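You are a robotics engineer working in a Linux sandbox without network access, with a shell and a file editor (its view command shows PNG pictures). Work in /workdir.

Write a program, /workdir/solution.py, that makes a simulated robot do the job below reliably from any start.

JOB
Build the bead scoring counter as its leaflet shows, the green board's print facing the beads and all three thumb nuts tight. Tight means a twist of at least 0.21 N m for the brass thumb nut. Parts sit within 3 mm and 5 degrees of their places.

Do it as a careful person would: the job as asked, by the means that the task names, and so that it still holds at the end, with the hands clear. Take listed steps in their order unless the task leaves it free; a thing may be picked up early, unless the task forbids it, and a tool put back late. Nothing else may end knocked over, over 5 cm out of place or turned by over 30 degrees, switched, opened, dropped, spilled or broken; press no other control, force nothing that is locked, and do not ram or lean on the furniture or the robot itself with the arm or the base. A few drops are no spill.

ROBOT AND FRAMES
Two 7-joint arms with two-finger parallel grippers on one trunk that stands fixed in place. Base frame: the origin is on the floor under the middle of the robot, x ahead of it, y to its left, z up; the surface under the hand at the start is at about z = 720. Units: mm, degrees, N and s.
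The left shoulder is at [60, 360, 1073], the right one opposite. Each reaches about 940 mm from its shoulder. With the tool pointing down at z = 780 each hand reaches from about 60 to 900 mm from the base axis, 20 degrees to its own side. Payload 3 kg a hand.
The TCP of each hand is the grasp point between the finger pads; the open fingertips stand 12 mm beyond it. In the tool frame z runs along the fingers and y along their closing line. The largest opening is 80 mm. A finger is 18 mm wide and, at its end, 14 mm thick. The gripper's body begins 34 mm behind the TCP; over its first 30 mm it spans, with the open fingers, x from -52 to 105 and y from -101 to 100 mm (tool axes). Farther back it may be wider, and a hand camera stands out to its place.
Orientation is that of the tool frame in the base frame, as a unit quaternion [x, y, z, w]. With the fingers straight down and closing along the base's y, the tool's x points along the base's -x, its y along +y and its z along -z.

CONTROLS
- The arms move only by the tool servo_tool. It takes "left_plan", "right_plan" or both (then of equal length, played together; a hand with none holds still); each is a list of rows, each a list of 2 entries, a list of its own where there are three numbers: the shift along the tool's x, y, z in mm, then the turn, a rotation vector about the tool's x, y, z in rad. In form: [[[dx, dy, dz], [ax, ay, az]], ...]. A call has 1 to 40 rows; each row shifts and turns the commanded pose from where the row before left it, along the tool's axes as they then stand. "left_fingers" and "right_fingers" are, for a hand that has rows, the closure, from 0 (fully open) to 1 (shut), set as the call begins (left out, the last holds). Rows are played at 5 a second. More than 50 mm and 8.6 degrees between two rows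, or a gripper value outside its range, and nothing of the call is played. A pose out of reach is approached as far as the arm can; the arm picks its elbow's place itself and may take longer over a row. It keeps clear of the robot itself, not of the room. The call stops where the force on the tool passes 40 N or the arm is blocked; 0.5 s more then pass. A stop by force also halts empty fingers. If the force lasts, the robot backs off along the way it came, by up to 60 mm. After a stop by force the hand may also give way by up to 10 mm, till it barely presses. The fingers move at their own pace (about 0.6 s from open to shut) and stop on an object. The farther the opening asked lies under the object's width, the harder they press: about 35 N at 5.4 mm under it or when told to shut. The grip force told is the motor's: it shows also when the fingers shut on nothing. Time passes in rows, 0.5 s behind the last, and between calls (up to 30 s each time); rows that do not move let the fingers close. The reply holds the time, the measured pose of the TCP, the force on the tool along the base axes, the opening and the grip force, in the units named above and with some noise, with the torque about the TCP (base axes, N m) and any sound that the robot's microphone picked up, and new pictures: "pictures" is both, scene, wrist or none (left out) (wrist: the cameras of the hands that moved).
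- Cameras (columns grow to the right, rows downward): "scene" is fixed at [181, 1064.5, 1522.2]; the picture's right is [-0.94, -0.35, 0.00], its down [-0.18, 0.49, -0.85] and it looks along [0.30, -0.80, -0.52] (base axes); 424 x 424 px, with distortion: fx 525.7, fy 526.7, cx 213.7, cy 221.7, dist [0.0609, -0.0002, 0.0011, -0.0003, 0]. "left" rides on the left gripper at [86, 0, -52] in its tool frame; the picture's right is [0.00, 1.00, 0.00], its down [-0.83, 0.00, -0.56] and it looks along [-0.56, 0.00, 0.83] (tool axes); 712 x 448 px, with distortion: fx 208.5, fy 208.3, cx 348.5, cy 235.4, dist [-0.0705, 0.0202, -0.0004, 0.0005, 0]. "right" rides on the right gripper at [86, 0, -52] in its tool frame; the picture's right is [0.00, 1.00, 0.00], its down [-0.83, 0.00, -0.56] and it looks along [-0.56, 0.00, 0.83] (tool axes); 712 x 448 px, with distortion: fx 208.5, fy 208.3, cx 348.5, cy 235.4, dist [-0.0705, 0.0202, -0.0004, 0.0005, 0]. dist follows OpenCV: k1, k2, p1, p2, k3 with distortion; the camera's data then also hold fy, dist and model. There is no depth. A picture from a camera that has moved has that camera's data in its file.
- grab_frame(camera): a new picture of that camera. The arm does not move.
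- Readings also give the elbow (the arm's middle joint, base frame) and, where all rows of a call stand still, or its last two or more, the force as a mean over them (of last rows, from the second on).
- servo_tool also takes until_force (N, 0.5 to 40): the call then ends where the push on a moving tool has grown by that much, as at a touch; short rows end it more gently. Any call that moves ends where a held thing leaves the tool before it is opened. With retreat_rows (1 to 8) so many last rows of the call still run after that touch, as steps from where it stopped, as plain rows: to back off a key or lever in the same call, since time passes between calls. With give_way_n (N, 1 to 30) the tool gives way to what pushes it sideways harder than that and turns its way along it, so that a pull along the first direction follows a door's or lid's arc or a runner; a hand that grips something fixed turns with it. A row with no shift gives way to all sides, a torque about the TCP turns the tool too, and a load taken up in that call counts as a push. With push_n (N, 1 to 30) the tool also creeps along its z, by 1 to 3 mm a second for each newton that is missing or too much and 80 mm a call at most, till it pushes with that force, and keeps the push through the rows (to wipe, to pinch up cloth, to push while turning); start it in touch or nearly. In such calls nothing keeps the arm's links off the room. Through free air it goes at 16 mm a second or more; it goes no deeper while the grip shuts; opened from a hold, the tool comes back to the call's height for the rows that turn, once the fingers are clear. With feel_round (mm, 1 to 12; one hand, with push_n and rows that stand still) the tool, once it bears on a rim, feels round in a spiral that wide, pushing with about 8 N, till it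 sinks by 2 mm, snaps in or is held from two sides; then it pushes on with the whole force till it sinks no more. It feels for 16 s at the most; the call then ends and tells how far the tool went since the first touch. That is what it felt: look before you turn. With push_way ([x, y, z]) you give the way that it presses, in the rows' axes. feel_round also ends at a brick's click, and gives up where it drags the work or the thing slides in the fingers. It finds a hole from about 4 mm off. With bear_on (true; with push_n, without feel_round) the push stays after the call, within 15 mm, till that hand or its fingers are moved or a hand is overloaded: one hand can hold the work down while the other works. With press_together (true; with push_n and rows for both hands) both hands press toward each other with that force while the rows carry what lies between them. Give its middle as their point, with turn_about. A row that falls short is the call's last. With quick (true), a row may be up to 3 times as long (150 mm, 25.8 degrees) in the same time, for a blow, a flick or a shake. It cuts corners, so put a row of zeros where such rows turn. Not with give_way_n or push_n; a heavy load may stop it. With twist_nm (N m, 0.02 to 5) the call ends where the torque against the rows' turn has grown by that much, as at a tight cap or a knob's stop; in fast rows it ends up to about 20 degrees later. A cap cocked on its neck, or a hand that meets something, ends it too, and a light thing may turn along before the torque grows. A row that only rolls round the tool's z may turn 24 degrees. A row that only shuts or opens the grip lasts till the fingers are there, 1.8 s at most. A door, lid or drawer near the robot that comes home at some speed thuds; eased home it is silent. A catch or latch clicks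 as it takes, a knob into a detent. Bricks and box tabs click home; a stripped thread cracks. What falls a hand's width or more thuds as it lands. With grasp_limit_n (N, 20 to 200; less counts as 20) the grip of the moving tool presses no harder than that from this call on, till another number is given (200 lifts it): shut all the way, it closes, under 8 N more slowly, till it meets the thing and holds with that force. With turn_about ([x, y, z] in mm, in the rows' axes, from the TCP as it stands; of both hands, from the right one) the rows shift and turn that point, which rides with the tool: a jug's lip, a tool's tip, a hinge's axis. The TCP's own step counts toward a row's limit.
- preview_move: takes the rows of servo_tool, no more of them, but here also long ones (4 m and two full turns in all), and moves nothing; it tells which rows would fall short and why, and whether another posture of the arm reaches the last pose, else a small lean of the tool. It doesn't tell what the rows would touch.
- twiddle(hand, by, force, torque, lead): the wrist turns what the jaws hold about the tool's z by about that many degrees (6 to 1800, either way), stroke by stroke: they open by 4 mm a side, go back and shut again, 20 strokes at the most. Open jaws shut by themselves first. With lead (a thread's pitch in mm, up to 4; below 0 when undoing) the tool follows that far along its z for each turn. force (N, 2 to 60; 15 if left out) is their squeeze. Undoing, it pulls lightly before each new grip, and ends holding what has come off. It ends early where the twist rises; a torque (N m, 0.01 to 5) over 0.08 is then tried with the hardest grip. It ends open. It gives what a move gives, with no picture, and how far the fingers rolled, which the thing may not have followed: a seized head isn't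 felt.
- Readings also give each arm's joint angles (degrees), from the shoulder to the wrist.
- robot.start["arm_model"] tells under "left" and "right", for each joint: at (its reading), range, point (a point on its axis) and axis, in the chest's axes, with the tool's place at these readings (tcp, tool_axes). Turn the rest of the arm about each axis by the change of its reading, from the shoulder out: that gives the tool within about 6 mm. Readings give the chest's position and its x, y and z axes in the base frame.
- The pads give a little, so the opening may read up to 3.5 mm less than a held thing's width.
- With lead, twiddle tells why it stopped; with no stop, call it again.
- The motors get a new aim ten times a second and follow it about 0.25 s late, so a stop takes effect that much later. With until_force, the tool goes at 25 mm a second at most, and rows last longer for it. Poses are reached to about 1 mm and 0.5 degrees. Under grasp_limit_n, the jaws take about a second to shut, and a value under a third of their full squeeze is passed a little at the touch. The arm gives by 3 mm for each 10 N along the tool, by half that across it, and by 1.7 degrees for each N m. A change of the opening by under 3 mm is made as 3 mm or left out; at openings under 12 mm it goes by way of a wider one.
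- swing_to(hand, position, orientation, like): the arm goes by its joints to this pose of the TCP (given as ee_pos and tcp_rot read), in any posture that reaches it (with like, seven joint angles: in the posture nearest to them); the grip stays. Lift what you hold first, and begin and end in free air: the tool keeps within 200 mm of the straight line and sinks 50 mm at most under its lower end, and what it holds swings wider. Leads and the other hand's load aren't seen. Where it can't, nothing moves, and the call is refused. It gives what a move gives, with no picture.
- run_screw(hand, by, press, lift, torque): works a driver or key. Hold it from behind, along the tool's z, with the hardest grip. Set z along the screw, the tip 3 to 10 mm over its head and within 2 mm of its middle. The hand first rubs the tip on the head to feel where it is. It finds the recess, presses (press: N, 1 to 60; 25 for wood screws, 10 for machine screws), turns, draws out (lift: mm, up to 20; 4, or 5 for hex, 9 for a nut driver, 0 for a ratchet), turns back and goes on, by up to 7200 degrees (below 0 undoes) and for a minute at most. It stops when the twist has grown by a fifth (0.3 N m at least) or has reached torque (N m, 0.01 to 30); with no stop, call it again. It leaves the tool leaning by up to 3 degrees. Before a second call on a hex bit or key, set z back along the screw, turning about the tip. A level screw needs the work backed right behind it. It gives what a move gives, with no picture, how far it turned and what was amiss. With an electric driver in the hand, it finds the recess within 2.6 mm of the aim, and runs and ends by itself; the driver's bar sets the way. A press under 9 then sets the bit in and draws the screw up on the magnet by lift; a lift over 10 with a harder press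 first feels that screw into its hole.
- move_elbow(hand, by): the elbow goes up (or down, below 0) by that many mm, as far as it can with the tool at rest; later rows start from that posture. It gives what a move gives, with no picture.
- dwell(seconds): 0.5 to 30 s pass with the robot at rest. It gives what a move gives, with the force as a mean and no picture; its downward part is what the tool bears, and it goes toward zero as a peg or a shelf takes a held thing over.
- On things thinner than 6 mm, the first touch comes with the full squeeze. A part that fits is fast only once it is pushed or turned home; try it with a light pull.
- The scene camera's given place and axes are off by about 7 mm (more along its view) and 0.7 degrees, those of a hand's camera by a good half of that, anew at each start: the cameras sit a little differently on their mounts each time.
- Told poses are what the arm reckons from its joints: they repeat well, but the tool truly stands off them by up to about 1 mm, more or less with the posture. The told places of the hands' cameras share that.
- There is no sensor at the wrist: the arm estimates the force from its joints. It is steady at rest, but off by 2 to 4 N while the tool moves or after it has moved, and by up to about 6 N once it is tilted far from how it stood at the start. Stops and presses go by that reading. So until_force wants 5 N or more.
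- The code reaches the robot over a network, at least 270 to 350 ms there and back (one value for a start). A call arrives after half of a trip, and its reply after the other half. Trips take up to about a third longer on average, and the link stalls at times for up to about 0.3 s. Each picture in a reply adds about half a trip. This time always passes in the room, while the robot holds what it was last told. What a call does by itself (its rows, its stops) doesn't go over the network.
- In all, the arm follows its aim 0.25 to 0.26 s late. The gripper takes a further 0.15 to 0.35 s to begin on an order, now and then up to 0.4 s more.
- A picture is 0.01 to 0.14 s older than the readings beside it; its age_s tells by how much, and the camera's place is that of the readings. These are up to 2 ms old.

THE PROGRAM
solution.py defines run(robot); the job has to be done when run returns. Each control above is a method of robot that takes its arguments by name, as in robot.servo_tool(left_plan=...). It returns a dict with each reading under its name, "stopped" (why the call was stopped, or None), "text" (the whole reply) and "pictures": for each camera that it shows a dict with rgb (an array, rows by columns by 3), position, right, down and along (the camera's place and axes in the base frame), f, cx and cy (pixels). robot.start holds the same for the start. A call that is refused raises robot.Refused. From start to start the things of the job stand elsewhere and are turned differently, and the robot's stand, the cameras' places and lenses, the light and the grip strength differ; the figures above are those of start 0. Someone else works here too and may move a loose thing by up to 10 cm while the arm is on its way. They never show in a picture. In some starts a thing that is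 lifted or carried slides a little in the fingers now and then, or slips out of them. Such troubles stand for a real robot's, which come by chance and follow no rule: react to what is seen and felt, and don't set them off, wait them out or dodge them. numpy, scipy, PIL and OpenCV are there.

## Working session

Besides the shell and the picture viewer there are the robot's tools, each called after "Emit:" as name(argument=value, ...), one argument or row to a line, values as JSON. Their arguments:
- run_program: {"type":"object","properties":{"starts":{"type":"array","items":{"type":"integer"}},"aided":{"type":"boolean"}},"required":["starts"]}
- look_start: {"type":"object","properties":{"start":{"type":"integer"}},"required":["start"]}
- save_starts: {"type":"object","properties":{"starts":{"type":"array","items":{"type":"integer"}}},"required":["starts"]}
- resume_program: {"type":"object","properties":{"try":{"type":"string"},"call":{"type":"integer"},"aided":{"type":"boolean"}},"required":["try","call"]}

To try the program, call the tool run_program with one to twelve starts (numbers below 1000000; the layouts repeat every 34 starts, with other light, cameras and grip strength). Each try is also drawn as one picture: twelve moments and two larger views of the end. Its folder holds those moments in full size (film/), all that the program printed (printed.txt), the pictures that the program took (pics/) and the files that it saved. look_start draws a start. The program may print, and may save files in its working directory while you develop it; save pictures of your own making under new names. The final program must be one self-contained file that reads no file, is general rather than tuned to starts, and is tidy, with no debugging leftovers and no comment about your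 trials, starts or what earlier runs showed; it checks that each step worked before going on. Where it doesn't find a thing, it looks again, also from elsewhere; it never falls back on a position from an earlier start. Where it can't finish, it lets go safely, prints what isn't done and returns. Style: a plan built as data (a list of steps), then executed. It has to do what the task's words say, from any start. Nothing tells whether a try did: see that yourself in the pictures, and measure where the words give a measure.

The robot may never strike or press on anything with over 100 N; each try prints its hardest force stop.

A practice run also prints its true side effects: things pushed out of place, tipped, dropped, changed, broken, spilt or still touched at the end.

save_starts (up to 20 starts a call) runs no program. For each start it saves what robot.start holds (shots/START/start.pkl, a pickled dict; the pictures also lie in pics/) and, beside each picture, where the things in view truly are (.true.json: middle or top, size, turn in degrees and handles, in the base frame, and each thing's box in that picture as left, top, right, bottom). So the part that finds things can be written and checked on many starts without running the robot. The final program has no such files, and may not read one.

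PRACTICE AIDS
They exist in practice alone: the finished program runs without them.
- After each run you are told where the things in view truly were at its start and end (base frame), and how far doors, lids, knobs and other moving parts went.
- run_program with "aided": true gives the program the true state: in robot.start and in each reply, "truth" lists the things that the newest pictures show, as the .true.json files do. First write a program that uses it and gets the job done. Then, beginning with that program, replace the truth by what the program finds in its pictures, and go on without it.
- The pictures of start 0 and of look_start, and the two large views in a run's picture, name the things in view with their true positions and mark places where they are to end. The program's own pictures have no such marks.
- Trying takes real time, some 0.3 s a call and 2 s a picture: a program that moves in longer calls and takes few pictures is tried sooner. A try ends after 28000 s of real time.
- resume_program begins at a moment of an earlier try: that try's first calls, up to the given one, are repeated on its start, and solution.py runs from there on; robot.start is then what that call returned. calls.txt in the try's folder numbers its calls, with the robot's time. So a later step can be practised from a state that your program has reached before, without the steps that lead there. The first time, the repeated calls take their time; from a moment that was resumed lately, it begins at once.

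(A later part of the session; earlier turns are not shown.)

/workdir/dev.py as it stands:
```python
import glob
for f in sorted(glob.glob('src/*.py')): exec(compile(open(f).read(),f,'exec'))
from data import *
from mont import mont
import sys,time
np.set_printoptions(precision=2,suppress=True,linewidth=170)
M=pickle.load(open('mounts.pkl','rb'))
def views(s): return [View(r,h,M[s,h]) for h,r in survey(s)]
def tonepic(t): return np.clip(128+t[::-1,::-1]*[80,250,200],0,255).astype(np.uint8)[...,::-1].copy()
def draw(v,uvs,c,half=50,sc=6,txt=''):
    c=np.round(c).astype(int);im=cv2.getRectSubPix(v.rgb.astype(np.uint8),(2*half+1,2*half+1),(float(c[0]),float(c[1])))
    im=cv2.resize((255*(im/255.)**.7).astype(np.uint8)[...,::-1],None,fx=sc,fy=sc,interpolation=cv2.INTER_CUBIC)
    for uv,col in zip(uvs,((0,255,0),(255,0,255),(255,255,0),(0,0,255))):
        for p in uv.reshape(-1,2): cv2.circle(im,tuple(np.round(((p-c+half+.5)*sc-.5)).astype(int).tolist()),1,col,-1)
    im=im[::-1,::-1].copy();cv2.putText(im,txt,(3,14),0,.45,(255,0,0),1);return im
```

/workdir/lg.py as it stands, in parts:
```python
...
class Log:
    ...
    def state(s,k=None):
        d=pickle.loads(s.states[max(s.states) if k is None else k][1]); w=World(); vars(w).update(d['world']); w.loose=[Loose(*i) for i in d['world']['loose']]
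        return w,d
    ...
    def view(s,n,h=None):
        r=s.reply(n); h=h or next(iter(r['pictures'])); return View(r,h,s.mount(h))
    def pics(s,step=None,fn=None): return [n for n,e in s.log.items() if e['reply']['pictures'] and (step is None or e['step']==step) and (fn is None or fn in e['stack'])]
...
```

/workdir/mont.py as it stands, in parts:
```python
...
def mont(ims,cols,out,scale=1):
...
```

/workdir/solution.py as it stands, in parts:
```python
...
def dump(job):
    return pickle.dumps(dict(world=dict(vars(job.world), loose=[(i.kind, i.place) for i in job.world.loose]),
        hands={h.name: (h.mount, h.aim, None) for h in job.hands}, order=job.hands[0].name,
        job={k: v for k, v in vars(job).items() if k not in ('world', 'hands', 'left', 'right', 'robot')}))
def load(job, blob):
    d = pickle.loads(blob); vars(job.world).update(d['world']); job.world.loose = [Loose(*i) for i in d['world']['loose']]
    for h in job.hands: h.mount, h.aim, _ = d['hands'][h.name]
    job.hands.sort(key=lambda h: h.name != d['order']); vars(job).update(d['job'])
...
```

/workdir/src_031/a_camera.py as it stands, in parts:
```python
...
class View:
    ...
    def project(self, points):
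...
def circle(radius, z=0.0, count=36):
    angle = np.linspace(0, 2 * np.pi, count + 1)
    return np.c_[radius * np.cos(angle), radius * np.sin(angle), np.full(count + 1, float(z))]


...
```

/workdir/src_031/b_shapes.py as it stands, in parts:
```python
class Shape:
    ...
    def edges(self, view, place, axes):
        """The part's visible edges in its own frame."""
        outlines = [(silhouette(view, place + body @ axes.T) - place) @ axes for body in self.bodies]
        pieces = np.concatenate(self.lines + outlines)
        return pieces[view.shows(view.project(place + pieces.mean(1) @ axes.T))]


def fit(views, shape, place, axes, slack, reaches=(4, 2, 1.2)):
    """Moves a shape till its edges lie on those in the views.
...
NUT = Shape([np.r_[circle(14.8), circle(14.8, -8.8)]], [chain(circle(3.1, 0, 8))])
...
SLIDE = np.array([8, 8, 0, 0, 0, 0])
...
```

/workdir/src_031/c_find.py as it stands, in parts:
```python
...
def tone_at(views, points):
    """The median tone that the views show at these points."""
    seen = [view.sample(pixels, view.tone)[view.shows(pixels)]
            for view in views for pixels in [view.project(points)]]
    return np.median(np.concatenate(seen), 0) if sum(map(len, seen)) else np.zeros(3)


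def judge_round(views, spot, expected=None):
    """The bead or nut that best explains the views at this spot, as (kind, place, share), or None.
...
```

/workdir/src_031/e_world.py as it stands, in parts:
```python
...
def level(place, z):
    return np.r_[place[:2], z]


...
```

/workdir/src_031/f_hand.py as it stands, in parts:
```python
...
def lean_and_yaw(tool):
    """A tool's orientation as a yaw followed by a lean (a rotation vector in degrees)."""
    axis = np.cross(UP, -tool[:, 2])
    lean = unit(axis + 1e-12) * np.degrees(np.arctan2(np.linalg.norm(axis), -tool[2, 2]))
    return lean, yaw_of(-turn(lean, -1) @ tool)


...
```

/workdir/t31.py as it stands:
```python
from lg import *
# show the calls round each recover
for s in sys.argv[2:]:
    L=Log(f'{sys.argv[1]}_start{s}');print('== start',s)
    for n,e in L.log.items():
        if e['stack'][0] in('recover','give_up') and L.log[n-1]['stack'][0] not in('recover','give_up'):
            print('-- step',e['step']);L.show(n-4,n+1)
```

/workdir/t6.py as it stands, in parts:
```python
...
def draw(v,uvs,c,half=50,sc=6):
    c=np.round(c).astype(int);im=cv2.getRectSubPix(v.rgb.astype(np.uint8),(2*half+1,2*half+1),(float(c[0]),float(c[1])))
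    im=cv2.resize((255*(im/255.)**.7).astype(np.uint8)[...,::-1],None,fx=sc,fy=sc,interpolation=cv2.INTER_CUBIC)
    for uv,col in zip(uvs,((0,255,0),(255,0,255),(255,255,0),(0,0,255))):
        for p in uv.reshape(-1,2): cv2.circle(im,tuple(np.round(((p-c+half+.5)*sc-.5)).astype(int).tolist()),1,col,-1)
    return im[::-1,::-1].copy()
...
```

```bash
cd /workdir; python t31.py 031 100 | cut -c1-170 | head -23; python t31.py 031 74 | cut -c1-200; cat > t69.py <<'E'
from lg import *
L=Log('031_start100');w=L.state(23)[0];print(w.loose)
ns=L.pics(step=23,fn='pick')[:4];ims=[]
for n in ns:
    v=L.view(n);p=w.loose[0].place
    r=fit([v],NUT,level(p,734),np.eye(3),SLIDE,(7,4,2,1.2));top=level(r[0],734)
    print(n,lean_and_yaw(v.tool),r[0],r[2],tone_at([v],top+circle(11)),tone_at([v],top+circle(1.5)),judge_round([v],p,'nut'))
    ims.append(draw(v,[v.project(r[0]+NUT.edges(v,*r[:2]).mean(1))],v.project(p),60,4,str(n)))
mont(ims,2,'v/a.png',1)
E
python t69.py
```

```text
== start 100
-- step 23
320 943 place_nut/tighten_nut/view r [ 600.6 -139.6  955.5] gap 40.0 F [-0.1, 1.0, 0.2] T [-0.04, -0.21, -0.21] PIC 
321 951 place_nut/fetch/bring_into_open/pick/view r [676.4 -78.5 984.8] gap 44.2 F [-0.7, 0.5, 0.5] T [-0.07, -0.28, -0.22] PIC 
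322 953 ce_nut/fetch/bring_into_open/pick/lift_elbow r [675.9 -78.6 985.2] gap 44.2 F [0.7, 0.8, -1.5] T [0.01, 0.05, -0.11]  
323 956 place_nut/fetch/bring_into_open/pick/view r [676.7 -78.9 791.1] gap 44.2 F [-1.7, -0.5, 2.4] T [0.17, -0.42, -0.17] PIC 
324 958 recover/withdraw r [676.7 -78.9 791.2] gap 44.2 F [-1.5, -0.5, 2.7] T [0.18, -0.42, -0.18]  
325 958 recover/withdraw r [676.7 -78.9 791.2] gap 44.2 F [-1.5, -0.5, 2.5] T [0.19, -0.39, -0.17]  
-- step 23
348 1039 lace_nut/fetch/bring_into_open/pick/use/park l [ 380.2  519.7 1019.5] gap 79.6 F [-0.2, -1.2, 0.6] T [0.15, 0.03, -0.13]  
349 1046 place_nut/fetch/bring_into_open/pick/view r [675.2 -77.2 986.2] gap 43.9 F [-0.5, 1.7, 1.1] T [-0.11, -0.15, 0.03] PIC 
350 1048 ce_nut/fetch/bring_into_open/pick/lift_elbow r [675.9 -78.3 985.2] gap 43.9 F [-0.1, 2.3, 0.9] T [-0.16, -0.22, -0.03]  
351 1051 place_nut/fetch/bring_into_open/pick/view r [676.1 -79.5 791.7] gap 43.9 F [0.6, 1.2, 1.1] T [-0.05, -0.03, -0.1] PIC 
352 1053 recover/withdraw r [676.1 -79.5 791.7] gap 43.9 F [0.6, 1.3, 1.2] T [-0.07, -0.05, -0.08]  
353 1054 recover/withdraw r [676.1 -79.5 791.7] gap 43.9 F [0.6, 1.1, 1.1] T [-0.06, -0.04, -0.08]  
-- step 23
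376 1135 lace_nut/fetch/bring_into_open/pick/use/park l [ 379.7  519.7 1019.2] gap 79.6 F [-0.6, -1.4, 0.7] T [0.09, 0.11, 0.23]  
377 1142 place_nut/fetch/bring_into_open/pick/view r [677.7 -79.  985.9] gap 43.9 F [-0.6, 0.4, 1.6] T [0.05, -0.3, -0.03] PIC 
378 1145 ce_nut/fetch/bring_into_open/pick/lift_elbow r [676.1 -78.9 985.4] gap 43.9 F [-1.1, 0.0, 0.0] T [0.02, -0.23, 0.0]  
379 1147 place_nut/fetch/bring_into_open/pick/view r [677.9 -78.9 791.5] gap 43.9 F [-1.5, -0.1, -0.1] T [0.1, -0.34, -0.11] PIC 
380 1149 recover/withdraw r [677.8 -78.9 791.4] gap 43.9 F [-1.6, -0.2, 0.1] T [0.1, -0.34, -0.09]  
381 1150 recover/withdraw r [677.8 -78.9 791.4] gap 43.9 F [-1.5, -0.1, -0.1] T [0.08, -0.34, -0.11]  
-- step 23
== start 74
-- step 24
397 1140 place_nut/tighten_nut/holds_fast/roll r [599.2 -99.7 913. ] gap 29.3 F [3.4, -0.5, 0.4] T [-0.08, -0.09, 0.41]  
398 1142 place_nut/tighten_nut/release r [599.4 -99.7 912.9] gap 40.1 F [1.2, -0.9, 0.3] T [-0.07, -0.04, 0.15]  
399 1144 place_nut/tighten_nut/view r [599.3 -99.7 955. ] gap 40.1 F [-1.0, -0.2, -0.2] T [-0.04, -0.2, -0.12] PIC 
400 1148 right_board/use/park r [ 376.8 -518.6 1022.2] gap 40.1 F [0.5, 0.4, -0.5] T [0.01, 0.0, 0.07]  
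401 1149 recover/withdraw l [ 380.8  520.1 1020.5] gap 79.9 F [-1.7, -0.2, 0.1] T [-0.15, -0.16, -0.1]  
402 1150 recover/withdraw l [ 380.8  520.1 1020.5] gap 79.9 F [-1.9, -0.2, 0.0] T [-0.14, -0.17, -0.11]  
[Loose(kind='nut', place=array([676.24, -78.73, 734.  ]))]
321 (array([ 0.18, 20.17,  0.  ]), np.float64(179.65063657315542)) [677.3  -79.49 734.  ] 0.6000000238418579 [ 0.25 -0.08 -0.1 ] [-1.13  0.3   0.65] ('nut', array([677.3 , -79.49, 734.  ]), 0.6000000238418579)
323 (array([-0.25, 19.92,  0.  ]), np.float64(-179.883663431888)) [677.49 -79.52 734.  ] 0.44638997316360474 [-2.41 -0.   -0.17] [-2.56  0.04 -0.44] None
349 (array([-0.04, 20.28,  0.  ]), np.float64(-179.76709064797677)) [677.08 -79.45 734.  ] 0.6000000238418579 [ 0.23 -0.07 -0.08] [-1.33  0.39  0.44] ('nut', array([677.08, -79.45, 734.  ]), 0.6000000238418579)
351 (array([-0.02, 20.04,  0.  ]), np.float64(-179.88366343188795)) [677.9  -79.08 734.  ] 0.47754737734794617 [-2.39 -0.02 -0.16] [-2.58  0.02 -0.36] None
```

View /workdir/v/a.png

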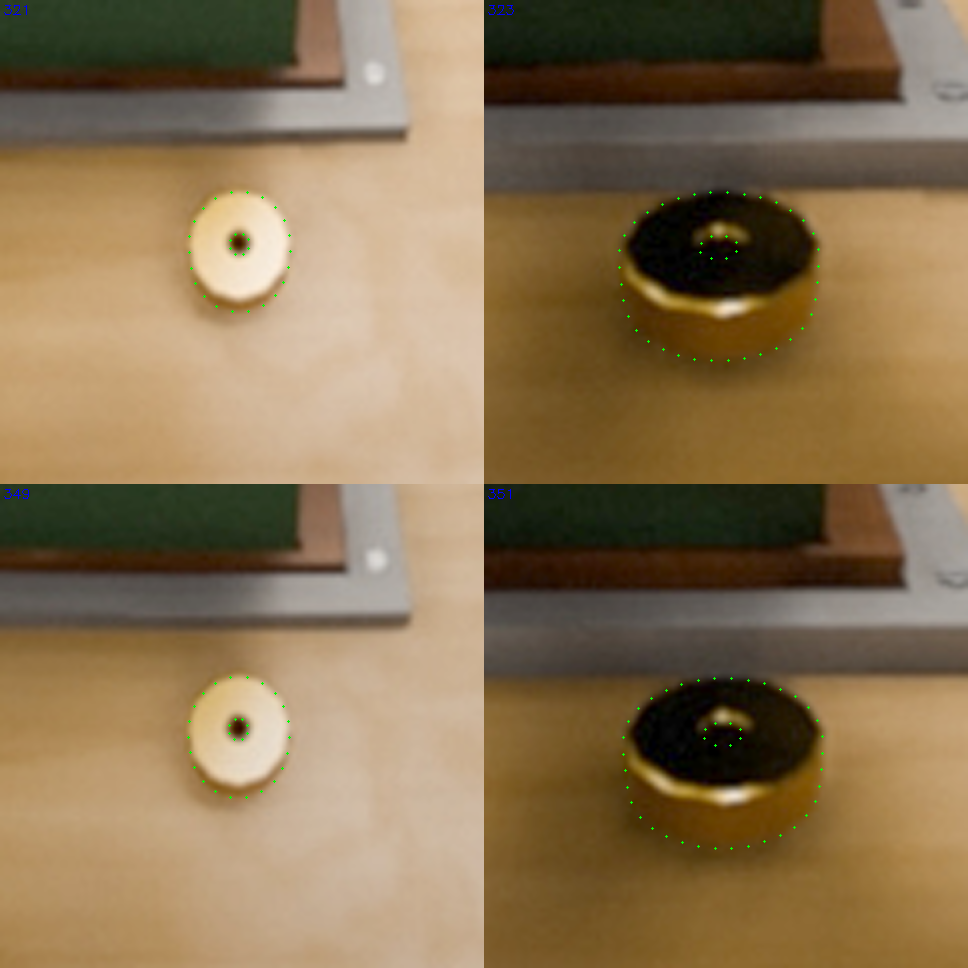

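```bash
cd /workdir && cat > t70.py <<'E'
import sys,pickle,glob,cv2,numpy as np,types,io,contextlib
from multiprocessing import Pool
cv2.setNumThreads(1)
class Off(BaseException): pass
def f(run):
    src=open(run+'/solution.py').read();d=pickle.load(open(run+'/log.pkl','rb'));log={e['n']:e for e in d['log']}
    g={'__name__':'__main__'};exec(compile(src,'s','exec'),g);out=[];fit=g['fit']
    class R:
        start=d['start'];Refused=KeyError;n=0
        def __getattr__(s,name):
            def call(**k):
                s.n+=1;e=log.get(s.n)
                if not e or e['name']!=name or e['step']!=s.step or bool(e['reply']['pictures'])!=(k.get('pictures')=='wrist'): raise Off
                r=dict(e['reply']);r['pictures']={h:dict(c,rgb=cv2.imdecode(r['jpg'][h],1)[...,::-1].copy()) for h,c in r['pictures'].items()};return r
            return call
    rob=R()
    def spy(views,shape,*a,**k):
        r=fit(views,shape,*a,**k);fr=sys._getframe(1);st=[]
        while fr.f_code.co_name not in('attempt','f'): st.append(fr.f_code.co_name);fr=fr.f_back
        name=next((n for n,v in g.items() if v is shape),'?')
        if 'find_rounds' not in st and 'find_fallen' not in st: out.append((run,rob.step,rob.n,'/'.join(x for x in st[::-1] if x[0]!='<'),name,r[2]))
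        return r
    g['fit']=spy;off=[]
    for k,(n,blob) in d['states'].items():
        if k==0: continue
        job=g['Job'](rob);g['load'](job,blob);rob.n=n;rob.step=k
        for h in job.hands: h.reply=log[n]['reply']
        if not any(e['step']==k for e in log.values()): continue
        m=len(out)
        try:
            with contextlib.redirect_stdout(io.StringIO()): g['_attempt'](job,g['PLAN'][k])
        except Off: off.append(k);del out[m:]
    return run,off,out
res=[]
with Pool(2) as P:
    for run,off,out in P.imap(f,[r for p in sys.argv[2:] for r in sorted(glob.glob(f'runs/{p}*'))]): print(run,'off',off,flush=True);res+=out
pickle.dump(res,open(sys.argv[1],'wb'))
E
export OMP_NUM_THREADS=1 OPENBLAS_NUM_THREADS=1; time python t70.py shares.pkl 026 027 030 031
```

```text
runs/026_start47 off []
runs/026_start48 off []
runs/026_start49 off []
runs/026_start51 off [18]
runs/026_start52 off [1]
runs/026_start53 off []
runs/026_start54 off []
runs/026_start55 off []
runs/027_start56 off []
Still running in the background as job /tmp/bash_jobs.1000/3fd951f4749b (pid 3978).
```

```bash
cd /workdir; cat /tmp/bash_jobs.1000/3fd951f4749b/stdout /tmp/bash_jobs.1000/3fd951f4749b/stderr; cat /tmp/bash_jobs.1000/3fd951f4749b/rc; ls -la shares.pkl; pgrep -af t70
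```

```text
runs/026_start47 off []
runs/026_start48 off []
runs/026_start49 off []
runs/026_start51 off [18]
runs/026_start52 off [1]
runs/026_start53 off []
runs/026_start54 off []
runs/026_start55 off []
runs/027_start56 off []
runs/027_start57 off []
runs/027_start59 off []
runs/027_start60 off []
runs/027_start61 off []
runs/027_start62 off []
runs/027_start63 off []
runs/027_start64 off []
runs/030_start65 off []
runs/030_start66 off []
runs/030_start67 off []
runs/030_start68 off [21]
ls: cannot access 'shares.pkl': No such file or directory
```

```bash
cd /workdir && ls && ls -la shares.pkl 2>/dev/null; cat /tmp/bash_jobs.1000/3fd951f4749b/rc 2>/dev/null; tail -5 /tmp/bash_jobs.1000/3fd951f4749b/stdout; wc -l src/*.py
```

```text
add1.py
add2.py
add3.py
add4.py
add5.py
ba0.py
cal.pkl
col.pkl
data.py
dev.py
devfoot.py
e1.py
e10.py
e11.py
e12.py
e13.py
e13b.py
e14.py
e2.py
e3.py
e4.py
e5.py
e6.py
e7.py
e8.py
e9.py
ed.py
fake.py
fk.py
found.pkl
geo.py
lg.py
m0r.npy
mk.sh
mkdev.py
mont.py
mounts.pkl
pics
pr.sh
probes.txt
runs
sh.py
shots
solution.py
src
src_018
src_019
src_021
src_026
src_027
src_028
src_030
src_031
start0
t1.py
t10.py
t11.py
t12.py
t13.py
t14.py
t15.py
t16.py
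t17.py
t18.py
t19.py
t2.py
t20.py
t21.py
t22.py
t23.py
t24.py
t25.py
t26.py
t27.py
t28.py
t29.py
t3.py
t30.py
t31.py
t32.py
t33.py
t34.py
t35.py
t36.py
t37.py
t38.py
t39.py
t4.py
t40.py
t41.py
t42.py
t43.py
t44.py
t45.py
t46.py
t47.py
t5.py
t50.py
t51.py
t52.py
t53.py
t54.py
t55.py
t56.py
t57.py
t58.py
t59.py
t6.py
t60.py
t61.py
t62.py
t63.py
t64.py
t65.py
t66.py
t67.py
t68.py
t69.py
t7.py
t70.py
t8.py
t9.py
v
worlds.pkl
xlib.py
runs/027_start64 off []
runs/030_start65 off []
runs/030_start66 off []
runs/030_start67 off []
runs/030_start68 off [21]
  231 src/a_camera.py
  103 src/b_shapes.py
  278 src/c_find.py
  122 src/d_arm.py
  121 src/e_world.py
  228 src/f_hand.py
  220 src/g_plan.py
  636 src/h_job.py
   50 src/z_run.py
 1989 total
```

```bash
cd /workdir && cat src/a_camera.py src/b_shapes.py
```

```text
import contextlib
import copy
import functools
import itertools
from dataclasses import dataclass

import cv2
import numpy as np
from scipy import ndimage
from scipy.optimize import least_squares
from scipy.spatial import ConvexHull, KDTree
from scipy.spatial.transform import Rotation

TABLE = 720.0
AREA = (220, 1010, -600, 460)         # the part of the table that is searched: x0, x1, y0, y1


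def turn(axis, degrees):
    return Rotation.from_rotvec(np.radians(degrees) * np.asarray(axis, float)).as_matrix()


def unit(v):
    return v / np.linalg.norm(v, axis=-1, keepdims=True)


def tool_pose(reply, hand):
    return (np.array(reply[hand + "_ee_pos"], float),
            Rotation.from_quat(reply[hand + "_tcp_rot"]).as_matrix())


def table_tone(rgb):
    """Lightness, redness and yellowness of each pixel, relative to the bare wooden table near it."""
    r, g, b = np.log(rgb + 8).transpose(2, 0, 1)
    tone = np.dstack([(r + g) / 2, r - g, g - b])
    wood = (r > 4.2) & (r - g > 0.1) & (r - g < 0.5) & (g - b > 0.15) & (g - b < 0.8)
    usual = np.median(tone[120:][wood[120:]], 0) if wood[120:].any() else np.median(tone, (0, 1))
    near = usual
    for slack in ([0.7, 0.1, 0.2], [0.4, 0.06, 0.12]):
        bare = (np.abs(tone - near) < slack).all(2).astype(np.float32)
        small = cv2.resize(np.dstack([(tone - usual) * bare[..., None], bare]), None, fx=0.125, fy=0.125,
                           interpolation=cv2.INTER_AREA)
        small = cv2.resize(cv2.GaussianBlur(small, None, 3), tone.shape[1::-1])
        near = usual + small[..., :3] / (small[..., 3:] + 0.02)
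    return (tone - near).astype(np.float32)


class View:
    """A picture of a hand camera, with the pose of the camera and of the tool."""

    def __init__(self, reply, hand, mount=np.zeros(6)):
        data = reply["pictures"][hand]
        self.hand = hand
        self.rgb = np.asarray(data["rgb"], np.float32)
        self.tone = table_tone(self.rgb)
        self.tcp, self.tool = tool_pose(reply, hand)
        self.gap = reply[hand + "_finger_gap"]
        self.focal = np.array([data["f"], data.get("fy", data["f"])])
        self.centre = np.array([data["cx"], data["cy"]])
        self.dist = np.array(data.get("dist", np.zeros(5)), float)
        self.told = (np.array(data["position"], float),
                     np.array([data["right"], data["down"], data["along"]], float).T)
        self.remount(mount)
        self.open = np.zeros(self.rgb.shape[:2], np.uint8)
        self.open[2:-2, 2:-2] = 1
        half = self.gap / 2
        pad = corners([-9.5, half, -6.5], [9.5, half + 15, 9.5])
        link = np.r_[corners([-10, half + 7, -6], [10, half + 16, -6]),
                     corners([-14, half + 18, -34], [14, half + 48, -34])]
        palm = corners([-25, -160, -60], [25, 160, -26])
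        self.cover([self.tcp + part @ self.tool.T for part in (pad, link, pad * [1, -1, 1], link * [1, -1, 1], palm)])

    def remount(self, mount):
        """Corrects the told camera pose by a shift (mm) and a turn (degrees) in its own axes."""
        place, axes = self.told
        self.place = place + axes @ mount[:3]
        self.axes = axes @ turn(mount[3:], 1)

    def cover(self, bodies):
        self.open = self.open.copy()
        for body in bodies:
            if ((body - self.place) @ self.axes[:, 2]).max() > 1:
                cv2.fillPoly(self.open, [np.round(self.project(silhouette(self, body)[:, 0])).astype(np.int32)], 0)

    def past(self, bodies):
        """This view without what the convex bodies cover."""
        other = copy.copy(self)
        other.cover(bodies)
        return other

    def shows(self, pixels):
        """Which pixels lie in the picture and are not covered."""
        return self.sample(pixels, self.open, cv2.INTER_NEAREST) > 0

    def project(self, points):
        q = (np.asarray(points) - self.place) @ self.axes
        depth = np.maximum(q[..., 2], 1e-3)
        x, y = np.clip(q[..., 0] / depth, -4, 4), np.clip(q[..., 1] / depth, -4, 4)
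        k1, k2, p1, p2, k3 = self.dist
        r = x * x + y * y
        g = 1 + r * (k1 + r * (k2 + r * k3))
        return self.centre + self.focal * np.stack([x * g + 2 * p1 * x * y + p2 * (r + 2 * x * x),
                                                    y * g + 2 * p2 * x * y + p1 * (r + 2 * y * y)], -1)

    def ray(self, pixels):
        pixels = np.asarray(pixels, float)
        matrix = np.eye(3)
        matrix[[0, 1], [0, 1]], matrix[:2, 2] = self.focal, self.centre
        flat = cv2.undistortPointsIter(pixels.reshape(-1, 1, 2), matrix, self.dist, None, None,
                                       (3, 50, 1e-9)).reshape(-1, 2)
        return unit(np.c_[flat, np.ones(len(flat))] @ self.axes.T).reshape(pixels.shape[:-1] + (3,))

    def on_level(self, pixels, z):
        d = self.ray(pixels)
        return self.place + d * ((z - self.place[2]) / d[..., 2])[..., None]

    def sample(self, pixels, image=None, how=cv2.INTER_LINEAR):
        pixels = np.asarray(pixels, np.float32)
        grid = pixels if pixels.ndim == 3 else pixels.reshape(-1, 1, 2)
        image = self.rgb if image is None else image
        return cv2.remap(image, grid, None, how).reshape(pixels.shape[:-1] + image.shape[2:])


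def corners(low, high):
    return np.array(list(itertools.product(*zip(low, high))), float)


def circle(radius, z=0.0, count=36):
    angle = np.linspace(0, 2 * np.pi, count + 1)
    return np.c_[radius * np.cos(angle), radius * np.sin(angle), np.full(count + 1, float(z))]


def chain(points):
    return np.stack([points[:-1], points[1:]], 1)


def silhouette(view, points, step=4.0):
    """The outline of the convex body that the points span, in pieces of about step pixels."""
    q = (points - view.place) @ view.axes
    flat = (q[:, :2] / np.maximum(q[:, 2:], 1)).astype(np.float32)
    order = cv2.convexHull(flat, returnPoints=False).ravel()
    order = np.r_[order, order[0]]
    run = np.r_[0, np.cumsum(np.linalg.norm(np.diff(flat[order], axis=0), axis=1))]
    at = np.linspace(0, run[-1], int(np.clip(run[-1] * view.focal[0] / step, 16, 200)))
    return chain(np.stack([np.interp(at, run, column) for column in points[order].T], 1))


def level_grid(area, z, step):
    x, y = np.meshgrid(np.arange(area[0], area[1], step), np.arange(area[2], area[3], step), indexing="ij")
    return np.stack([x, y, np.full(x.shape, float(z))], -1)


def match_features(views):
    """Pairs of rays (in camera axes) that show the same spot of the table in two views."""
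    sift, grid, found = cv2.SIFT_create(1500, contrastThreshold=0.012), level_grid(AREA, TABLE + 5, 1.25), []
    for view in views:
        grey = view.sample(view.project(grid), view.rgb.mean(2), cv2.INTER_CUBIC)
        keys, codes = sift.detectAndCompute(np.clip(grey, 0, 255).astype(np.uint8), None)
        spots = grid[0, 0] + 1.25 * np.array([(k.pt[1], k.pt[0], 0) for k in keys])
        found.append((spots, unit(spots - view.place) @ view.axes, codes))
    pairs = []
    for i, j in itertools.combinations(range(len(views)), 2):
        if np.linalg.norm(views[i].place - views[j].place) < 40:
            continue
        for best, second in cv2.BFMatcher().knnMatch(found[i][2], found[j][2], k=2):
            a, b = best.queryIdx, best.trainIdx
            if best.distance < 0.75 * second.distance and np.linalg.norm(found[i][0][a] - found[j][0][b]) < 25:
                pairs.append((i, j, found[i][1][a], found[j][1][b]))
    return [np.array(column) for column in zip(*pairs)]


def strokes(start, end, count):
    """A straight edge cut into short pieces: an array of [piece, end, xyz]."""
    return chain(np.linspace(start, end, count + 1))


def find_edges(view, image, pieces, reach, signed=False):
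    """The strongest step along each piece within reach (pixels) of it: pixels, normals and strengths.

    With signed, only a rise from the piece's left to its right counts."""
    ends, middle = view.project(pieces), view.project(pieces.mean(1))
    along = unit(ends[:, 1] - ends[:, 0] + 1e-9)
    normal = along[:, ::-1] * [-1, 1]
    offsets = np.arange(-reach - 1, reach + 1.01, 0.25)
    line = middle[:, None] + offsets[:, None] * normal[:, None]
    profiles = [np.atleast_3d(view.sample(line + k * along[:, None], image)) for k in (-1, 0, 1)]
    across = 4 * ndimage.gaussian_filter1d(sum(profiles) / 3, 2.5, axis=1, order=1, mode="nearest")
    aslant = ndimage.gaussian_filter1d((profiles[2] - profiles[0]) / 2, 2.5, axis=1, mode="nearest")
    step = np.maximum(across.mean(2), 0) if signed else np.linalg.norm(across, axis=2)
    clean = np.maximum(step - 1.3 * np.linalg.norm(aslant, axis=2), 0)
    rows = np.arange(len(pieces))
    best = 4 + (clean * np.exp(-0.4 * (offsets / reach) ** 2))[:, 4:-4].argmax(1)
    for _ in range(3):
        best = best + np.argmax([step[rows, best + k] for k in (-1, 0, 1)], 0) - 1
    before, peak, after = (step[rows, best + k] for k in (-1, 0, 1))
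    shift = offsets[best] + 0.125 * np.clip((after - before) / np.maximum(2 * peak - before - after, 1e-6), -2, 2)
    return middle + shift[:, None] * normal, normal, clean[rows, best]


def pad_edges(view):
    """The outer, lower and far edges of the fingers' dark pads."""
    half = view.gap / 2
    one = np.concatenate([strokes([9, half + 9.15, -4], [9, half + 9.15, 7], 4),
                          strokes([9, half + 7, 8.85], [9, half + 1, 8.85], 3),
                          strokes([-9, half + 1, -5.8], [-9, half + 6, -5.8], 2)])
    return view.tcp + np.concatenate([one, (one * [1, -1, 1])[:, ::-1]]) @ view.tool.T


def calibrate(views):
    """How the camera truly sits on the hand, from spots seen twice and from the finger pads."""
    first, second, rays_a, rays_b = match_features(views)
    view, bright = views[0], np.max([v.rgb for v in views], 0)

    def misfit(mount, pads=None):
        for v in views:
            v.remount(mount)
        places, axes = np.array([v.place for v in views]), np.array([v.axes for v in views])
        a, b = np.einsum("nij,nj->ni", axes[first], rays_a), np.einsum("nij,nj->ni", axes[second], rays_b)
        base = unit(places[second] - places[first])
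        skew = (np.cross(a, b) * base).sum(1) / np.sqrt((np.cross(a, base) ** 2 + np.cross(b, base) ** 2).sum(1))
        terms = [skew * view.focal[0], mount[:3] / 10]
        if pads is not None:
            terms += [((view.project(pad_edges(view).mean(1)) - pads[0]) * pads[1]).sum(1)] * 8
        return np.concatenate(terms)

    mount = least_squares(misfit, np.zeros(6), loss="cauchy", f_scale=0.3).x
    for reach in (5, 2):
        misfit(mount)
        pads = find_edges(view, bright, pad_edges(view), reach, True)
        mount = least_squares(misfit, mount, args=(pads,), loss="soft_l1" if reach > 2 else "cauchy", f_scale=0.3).x
    misfit(mount)
    return mount


class Shape:
    """A part as a camera sees it: convex bodies, further edges, and the image that shows them best."""

    def __init__(self, bodies, lines=(), image=lambda view: view.rgb):
        self.bodies, self.lines, self.image = bodies, list(lines), image

    def edges(self, view, place, axes):
        """The part's visible edges in its own frame."""
        outlines = [(silhouette(view, place + body @ axes.T) - place) @ axes for body in self.bodies]
        pieces = np.concatenate(self.lines + outlines)
        return pieces[view.shows(view.project(place + pieces.mean(1) @ axes.T))]


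def fit(views, shape, place, axes, slack, reaches=(4, 2, 1.2)):
    """Moves a shape till its edges lie on those in the views.

    slack tells how far it may shift along and turn about its own axes (mm, degrees).
    Gives the pose and the share of the edges that the pictures bear out."""
    slack = np.maximum(np.asarray(slack, float), 1e-3)
    place, axes, move = np.asarray(place, float), np.asarray(axes, float), np.zeros(6)
    images = [shape.image(view) for view in views]

    def pose(move):
        return place + axes @ move[:3], axes @ turn(move[3:], 1)

    def misfit(move):
        p, r = pose(move)
        return np.concatenate([((view.project(p + points @ r.T) - pixels) * normals).sum(1)
                               for view, points, pixels, normals, _ in seen])

    for reach in (*reaches, None):
        p, r = pose(move)
        seen = []
        for view, image in zip(views, images):
            pieces = shape.edges(view, p, r)
            if len(pieces) > 5:
                seen.append((view, pieces.mean(1), *find_edges(view, image, p + pieces @ r.T, reach or 3)))
        if not seen:
            return p, r, 0.0
        trust = np.clip(np.concatenate([entry[-1] for entry in seen]) / 4, 0, 1) ** 2
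        start, error = move, misfit(move)
        if reach is None:
            return p, r, float(np.mean((np.abs(error) < 0.8) * trust))
        slope = np.stack([(misfit(move + 0.05 * d) - error) / 0.05 for d in np.eye(6)], 1)
        for width in np.geomspace(reach, max(reach / 4, 0.5), 8):
            weight = trust / (1 + ((error + slope @ (move - start)) / width) ** 2) ** 2 / (1.5 * width) ** 2
            normal = slope.T @ (weight[:, None] * slope) + np.diag(slack ** -2)
            move = start - np.linalg.solve(normal, slope.T @ (weight * error) + start / slack ** 2)


def best_fit(views, shape, places, axes, slack, reaches=(4, 2, 1.2)):
    return max((fit(views, shape, place, axes, slack, reaches) for place in places), key=lambda result: result[2])


def frame(yaw):
    return turn([0, 0, 1], yaw)


def yaw_of(axes):
    return np.degrees(np.arctan2(axes[1, 0], axes[0, 0]))


def rectangle(half_x, half_y, z=0.0, x=0.0, step=8):
    ring = np.array([(1, 1), (-1, 1), (-1, -1), (1, -1), (1, 1)]) * [half_x, half_y] + [x, 0]
    return np.concatenate([strokes([*a, z], [*b, z], max(1, int(np.linalg.norm(b - a) / step)))
                           for a, b in zip(ring, ring[1:])])


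def greenness(view):
    """0 to 100: how much each pixel looks like the dark green board."""
    light, red, yellow = cv2.GaussianBlur(view.tone, None, 0.7).transpose(2, 0, 1)
    return (100 * np.clip((-red - 0.05) / 0.2, 0, 1) * np.clip((-light - 0.45) / 0.9, 0, 1)
            * np.clip((yellow + 0.7) / 0.3, 0, 1))


# Sizes in mm. The base, the bar and the board have their x across and their y along their length;
# the origin of each is the middle of its top. A nut's origin is the middle of its top, a bead's its centre.
PITCH, BASE_TOP, SHOULDER, TIP, GROOVE = 62.0, TABLE + 20, TABLE + 165, TABLE + 195, 23.3
BEAD_HEIGHT, NUT_HEIGHT, BAR_HEIGHT, BOARD_HEIGHT, BOARD_HALF = 20.0, 14.0, 14.0, 159.0, 80.0
BOARD_TOP = TABLE + 163.5           # in its stand as in the groove
HOLES = np.array([[0, PITCH, 0], [0, 0, 0], [0, -PITCH, 0]])
BEAD = Shape([np.concatenate([circle(11.2 + 6.9 * np.cos(a), side * (1 + 9 * np.sin(a)))
                              for a in np.linspace(0, np.pi / 2, 6) for side in (1, -1)])],
             [chain(circle(5.0, 8.8, 8))])
NUT = Shape([np.r_[circle(14.8), circle(14.8, -8.8)]], [chain(circle(3.1, 0, 8))])
UPTURNED_NUT = Shape([np.r_[circle(14.8, -5.2), circle(14.8, -NUT_HEIGHT)], np.r_[circle(9), circle(9, -5.2)]], NUT.lines)
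# A part that has fallen may lie any way round. These outlines have their origin in the middle of the widest part.
FALLEN_BEAD = Shape(BEAD.bodies)
FALLEN_NUT = Shape([np.r_[circle(14.8, 4.4), circle(14.8, -4.4), circle(8, -9.6)]])
BAR = Shape([corners([-29, -95, -BAR_HEIGHT], [29, 95, 0])], [chain(circle(3.3, 0, 10)) + hole for hole in HOLES])
JIG = Shape([], [rectangle(43.5, 116, -8)])
FRAME = Shape([], [rectangle(29, 95), rectangle(2.2, 80.2, 0, GROOVE)]
              + [chain(circle(4.5, 0, 10)) + hole - [GROOVE, 0, 0] for hole in HOLES])
BASE = Shape([], JIG.lines + FRAME.lines)
TIPS = Shape([np.r_[circle(2.5, TIP - BASE_TOP), circle(2.5, SHOULDER - BASE_TOP)] + hole for hole in HOLES])
WHOLE_FRAME = Shape([np.r_[circle(4), circle(4, SHOULDER - BASE_TOP)] + hole for hole in HOLES] + TIPS.bodies,
                    FRAME.lines)
BOARD = Shape([corners([-2, -BOARD_HALF, -BOARD_HEIGHT + 12], [2, BOARD_HALF, 0])])
GREEN_BOARD = Shape(BOARD.bodies, image=greenness)
SLIDE = np.array([8, 8, 0, 0, 0, 0])
SLIDE_AND_TURN = np.array([8, 8, 0, 0, 0, 3])
```

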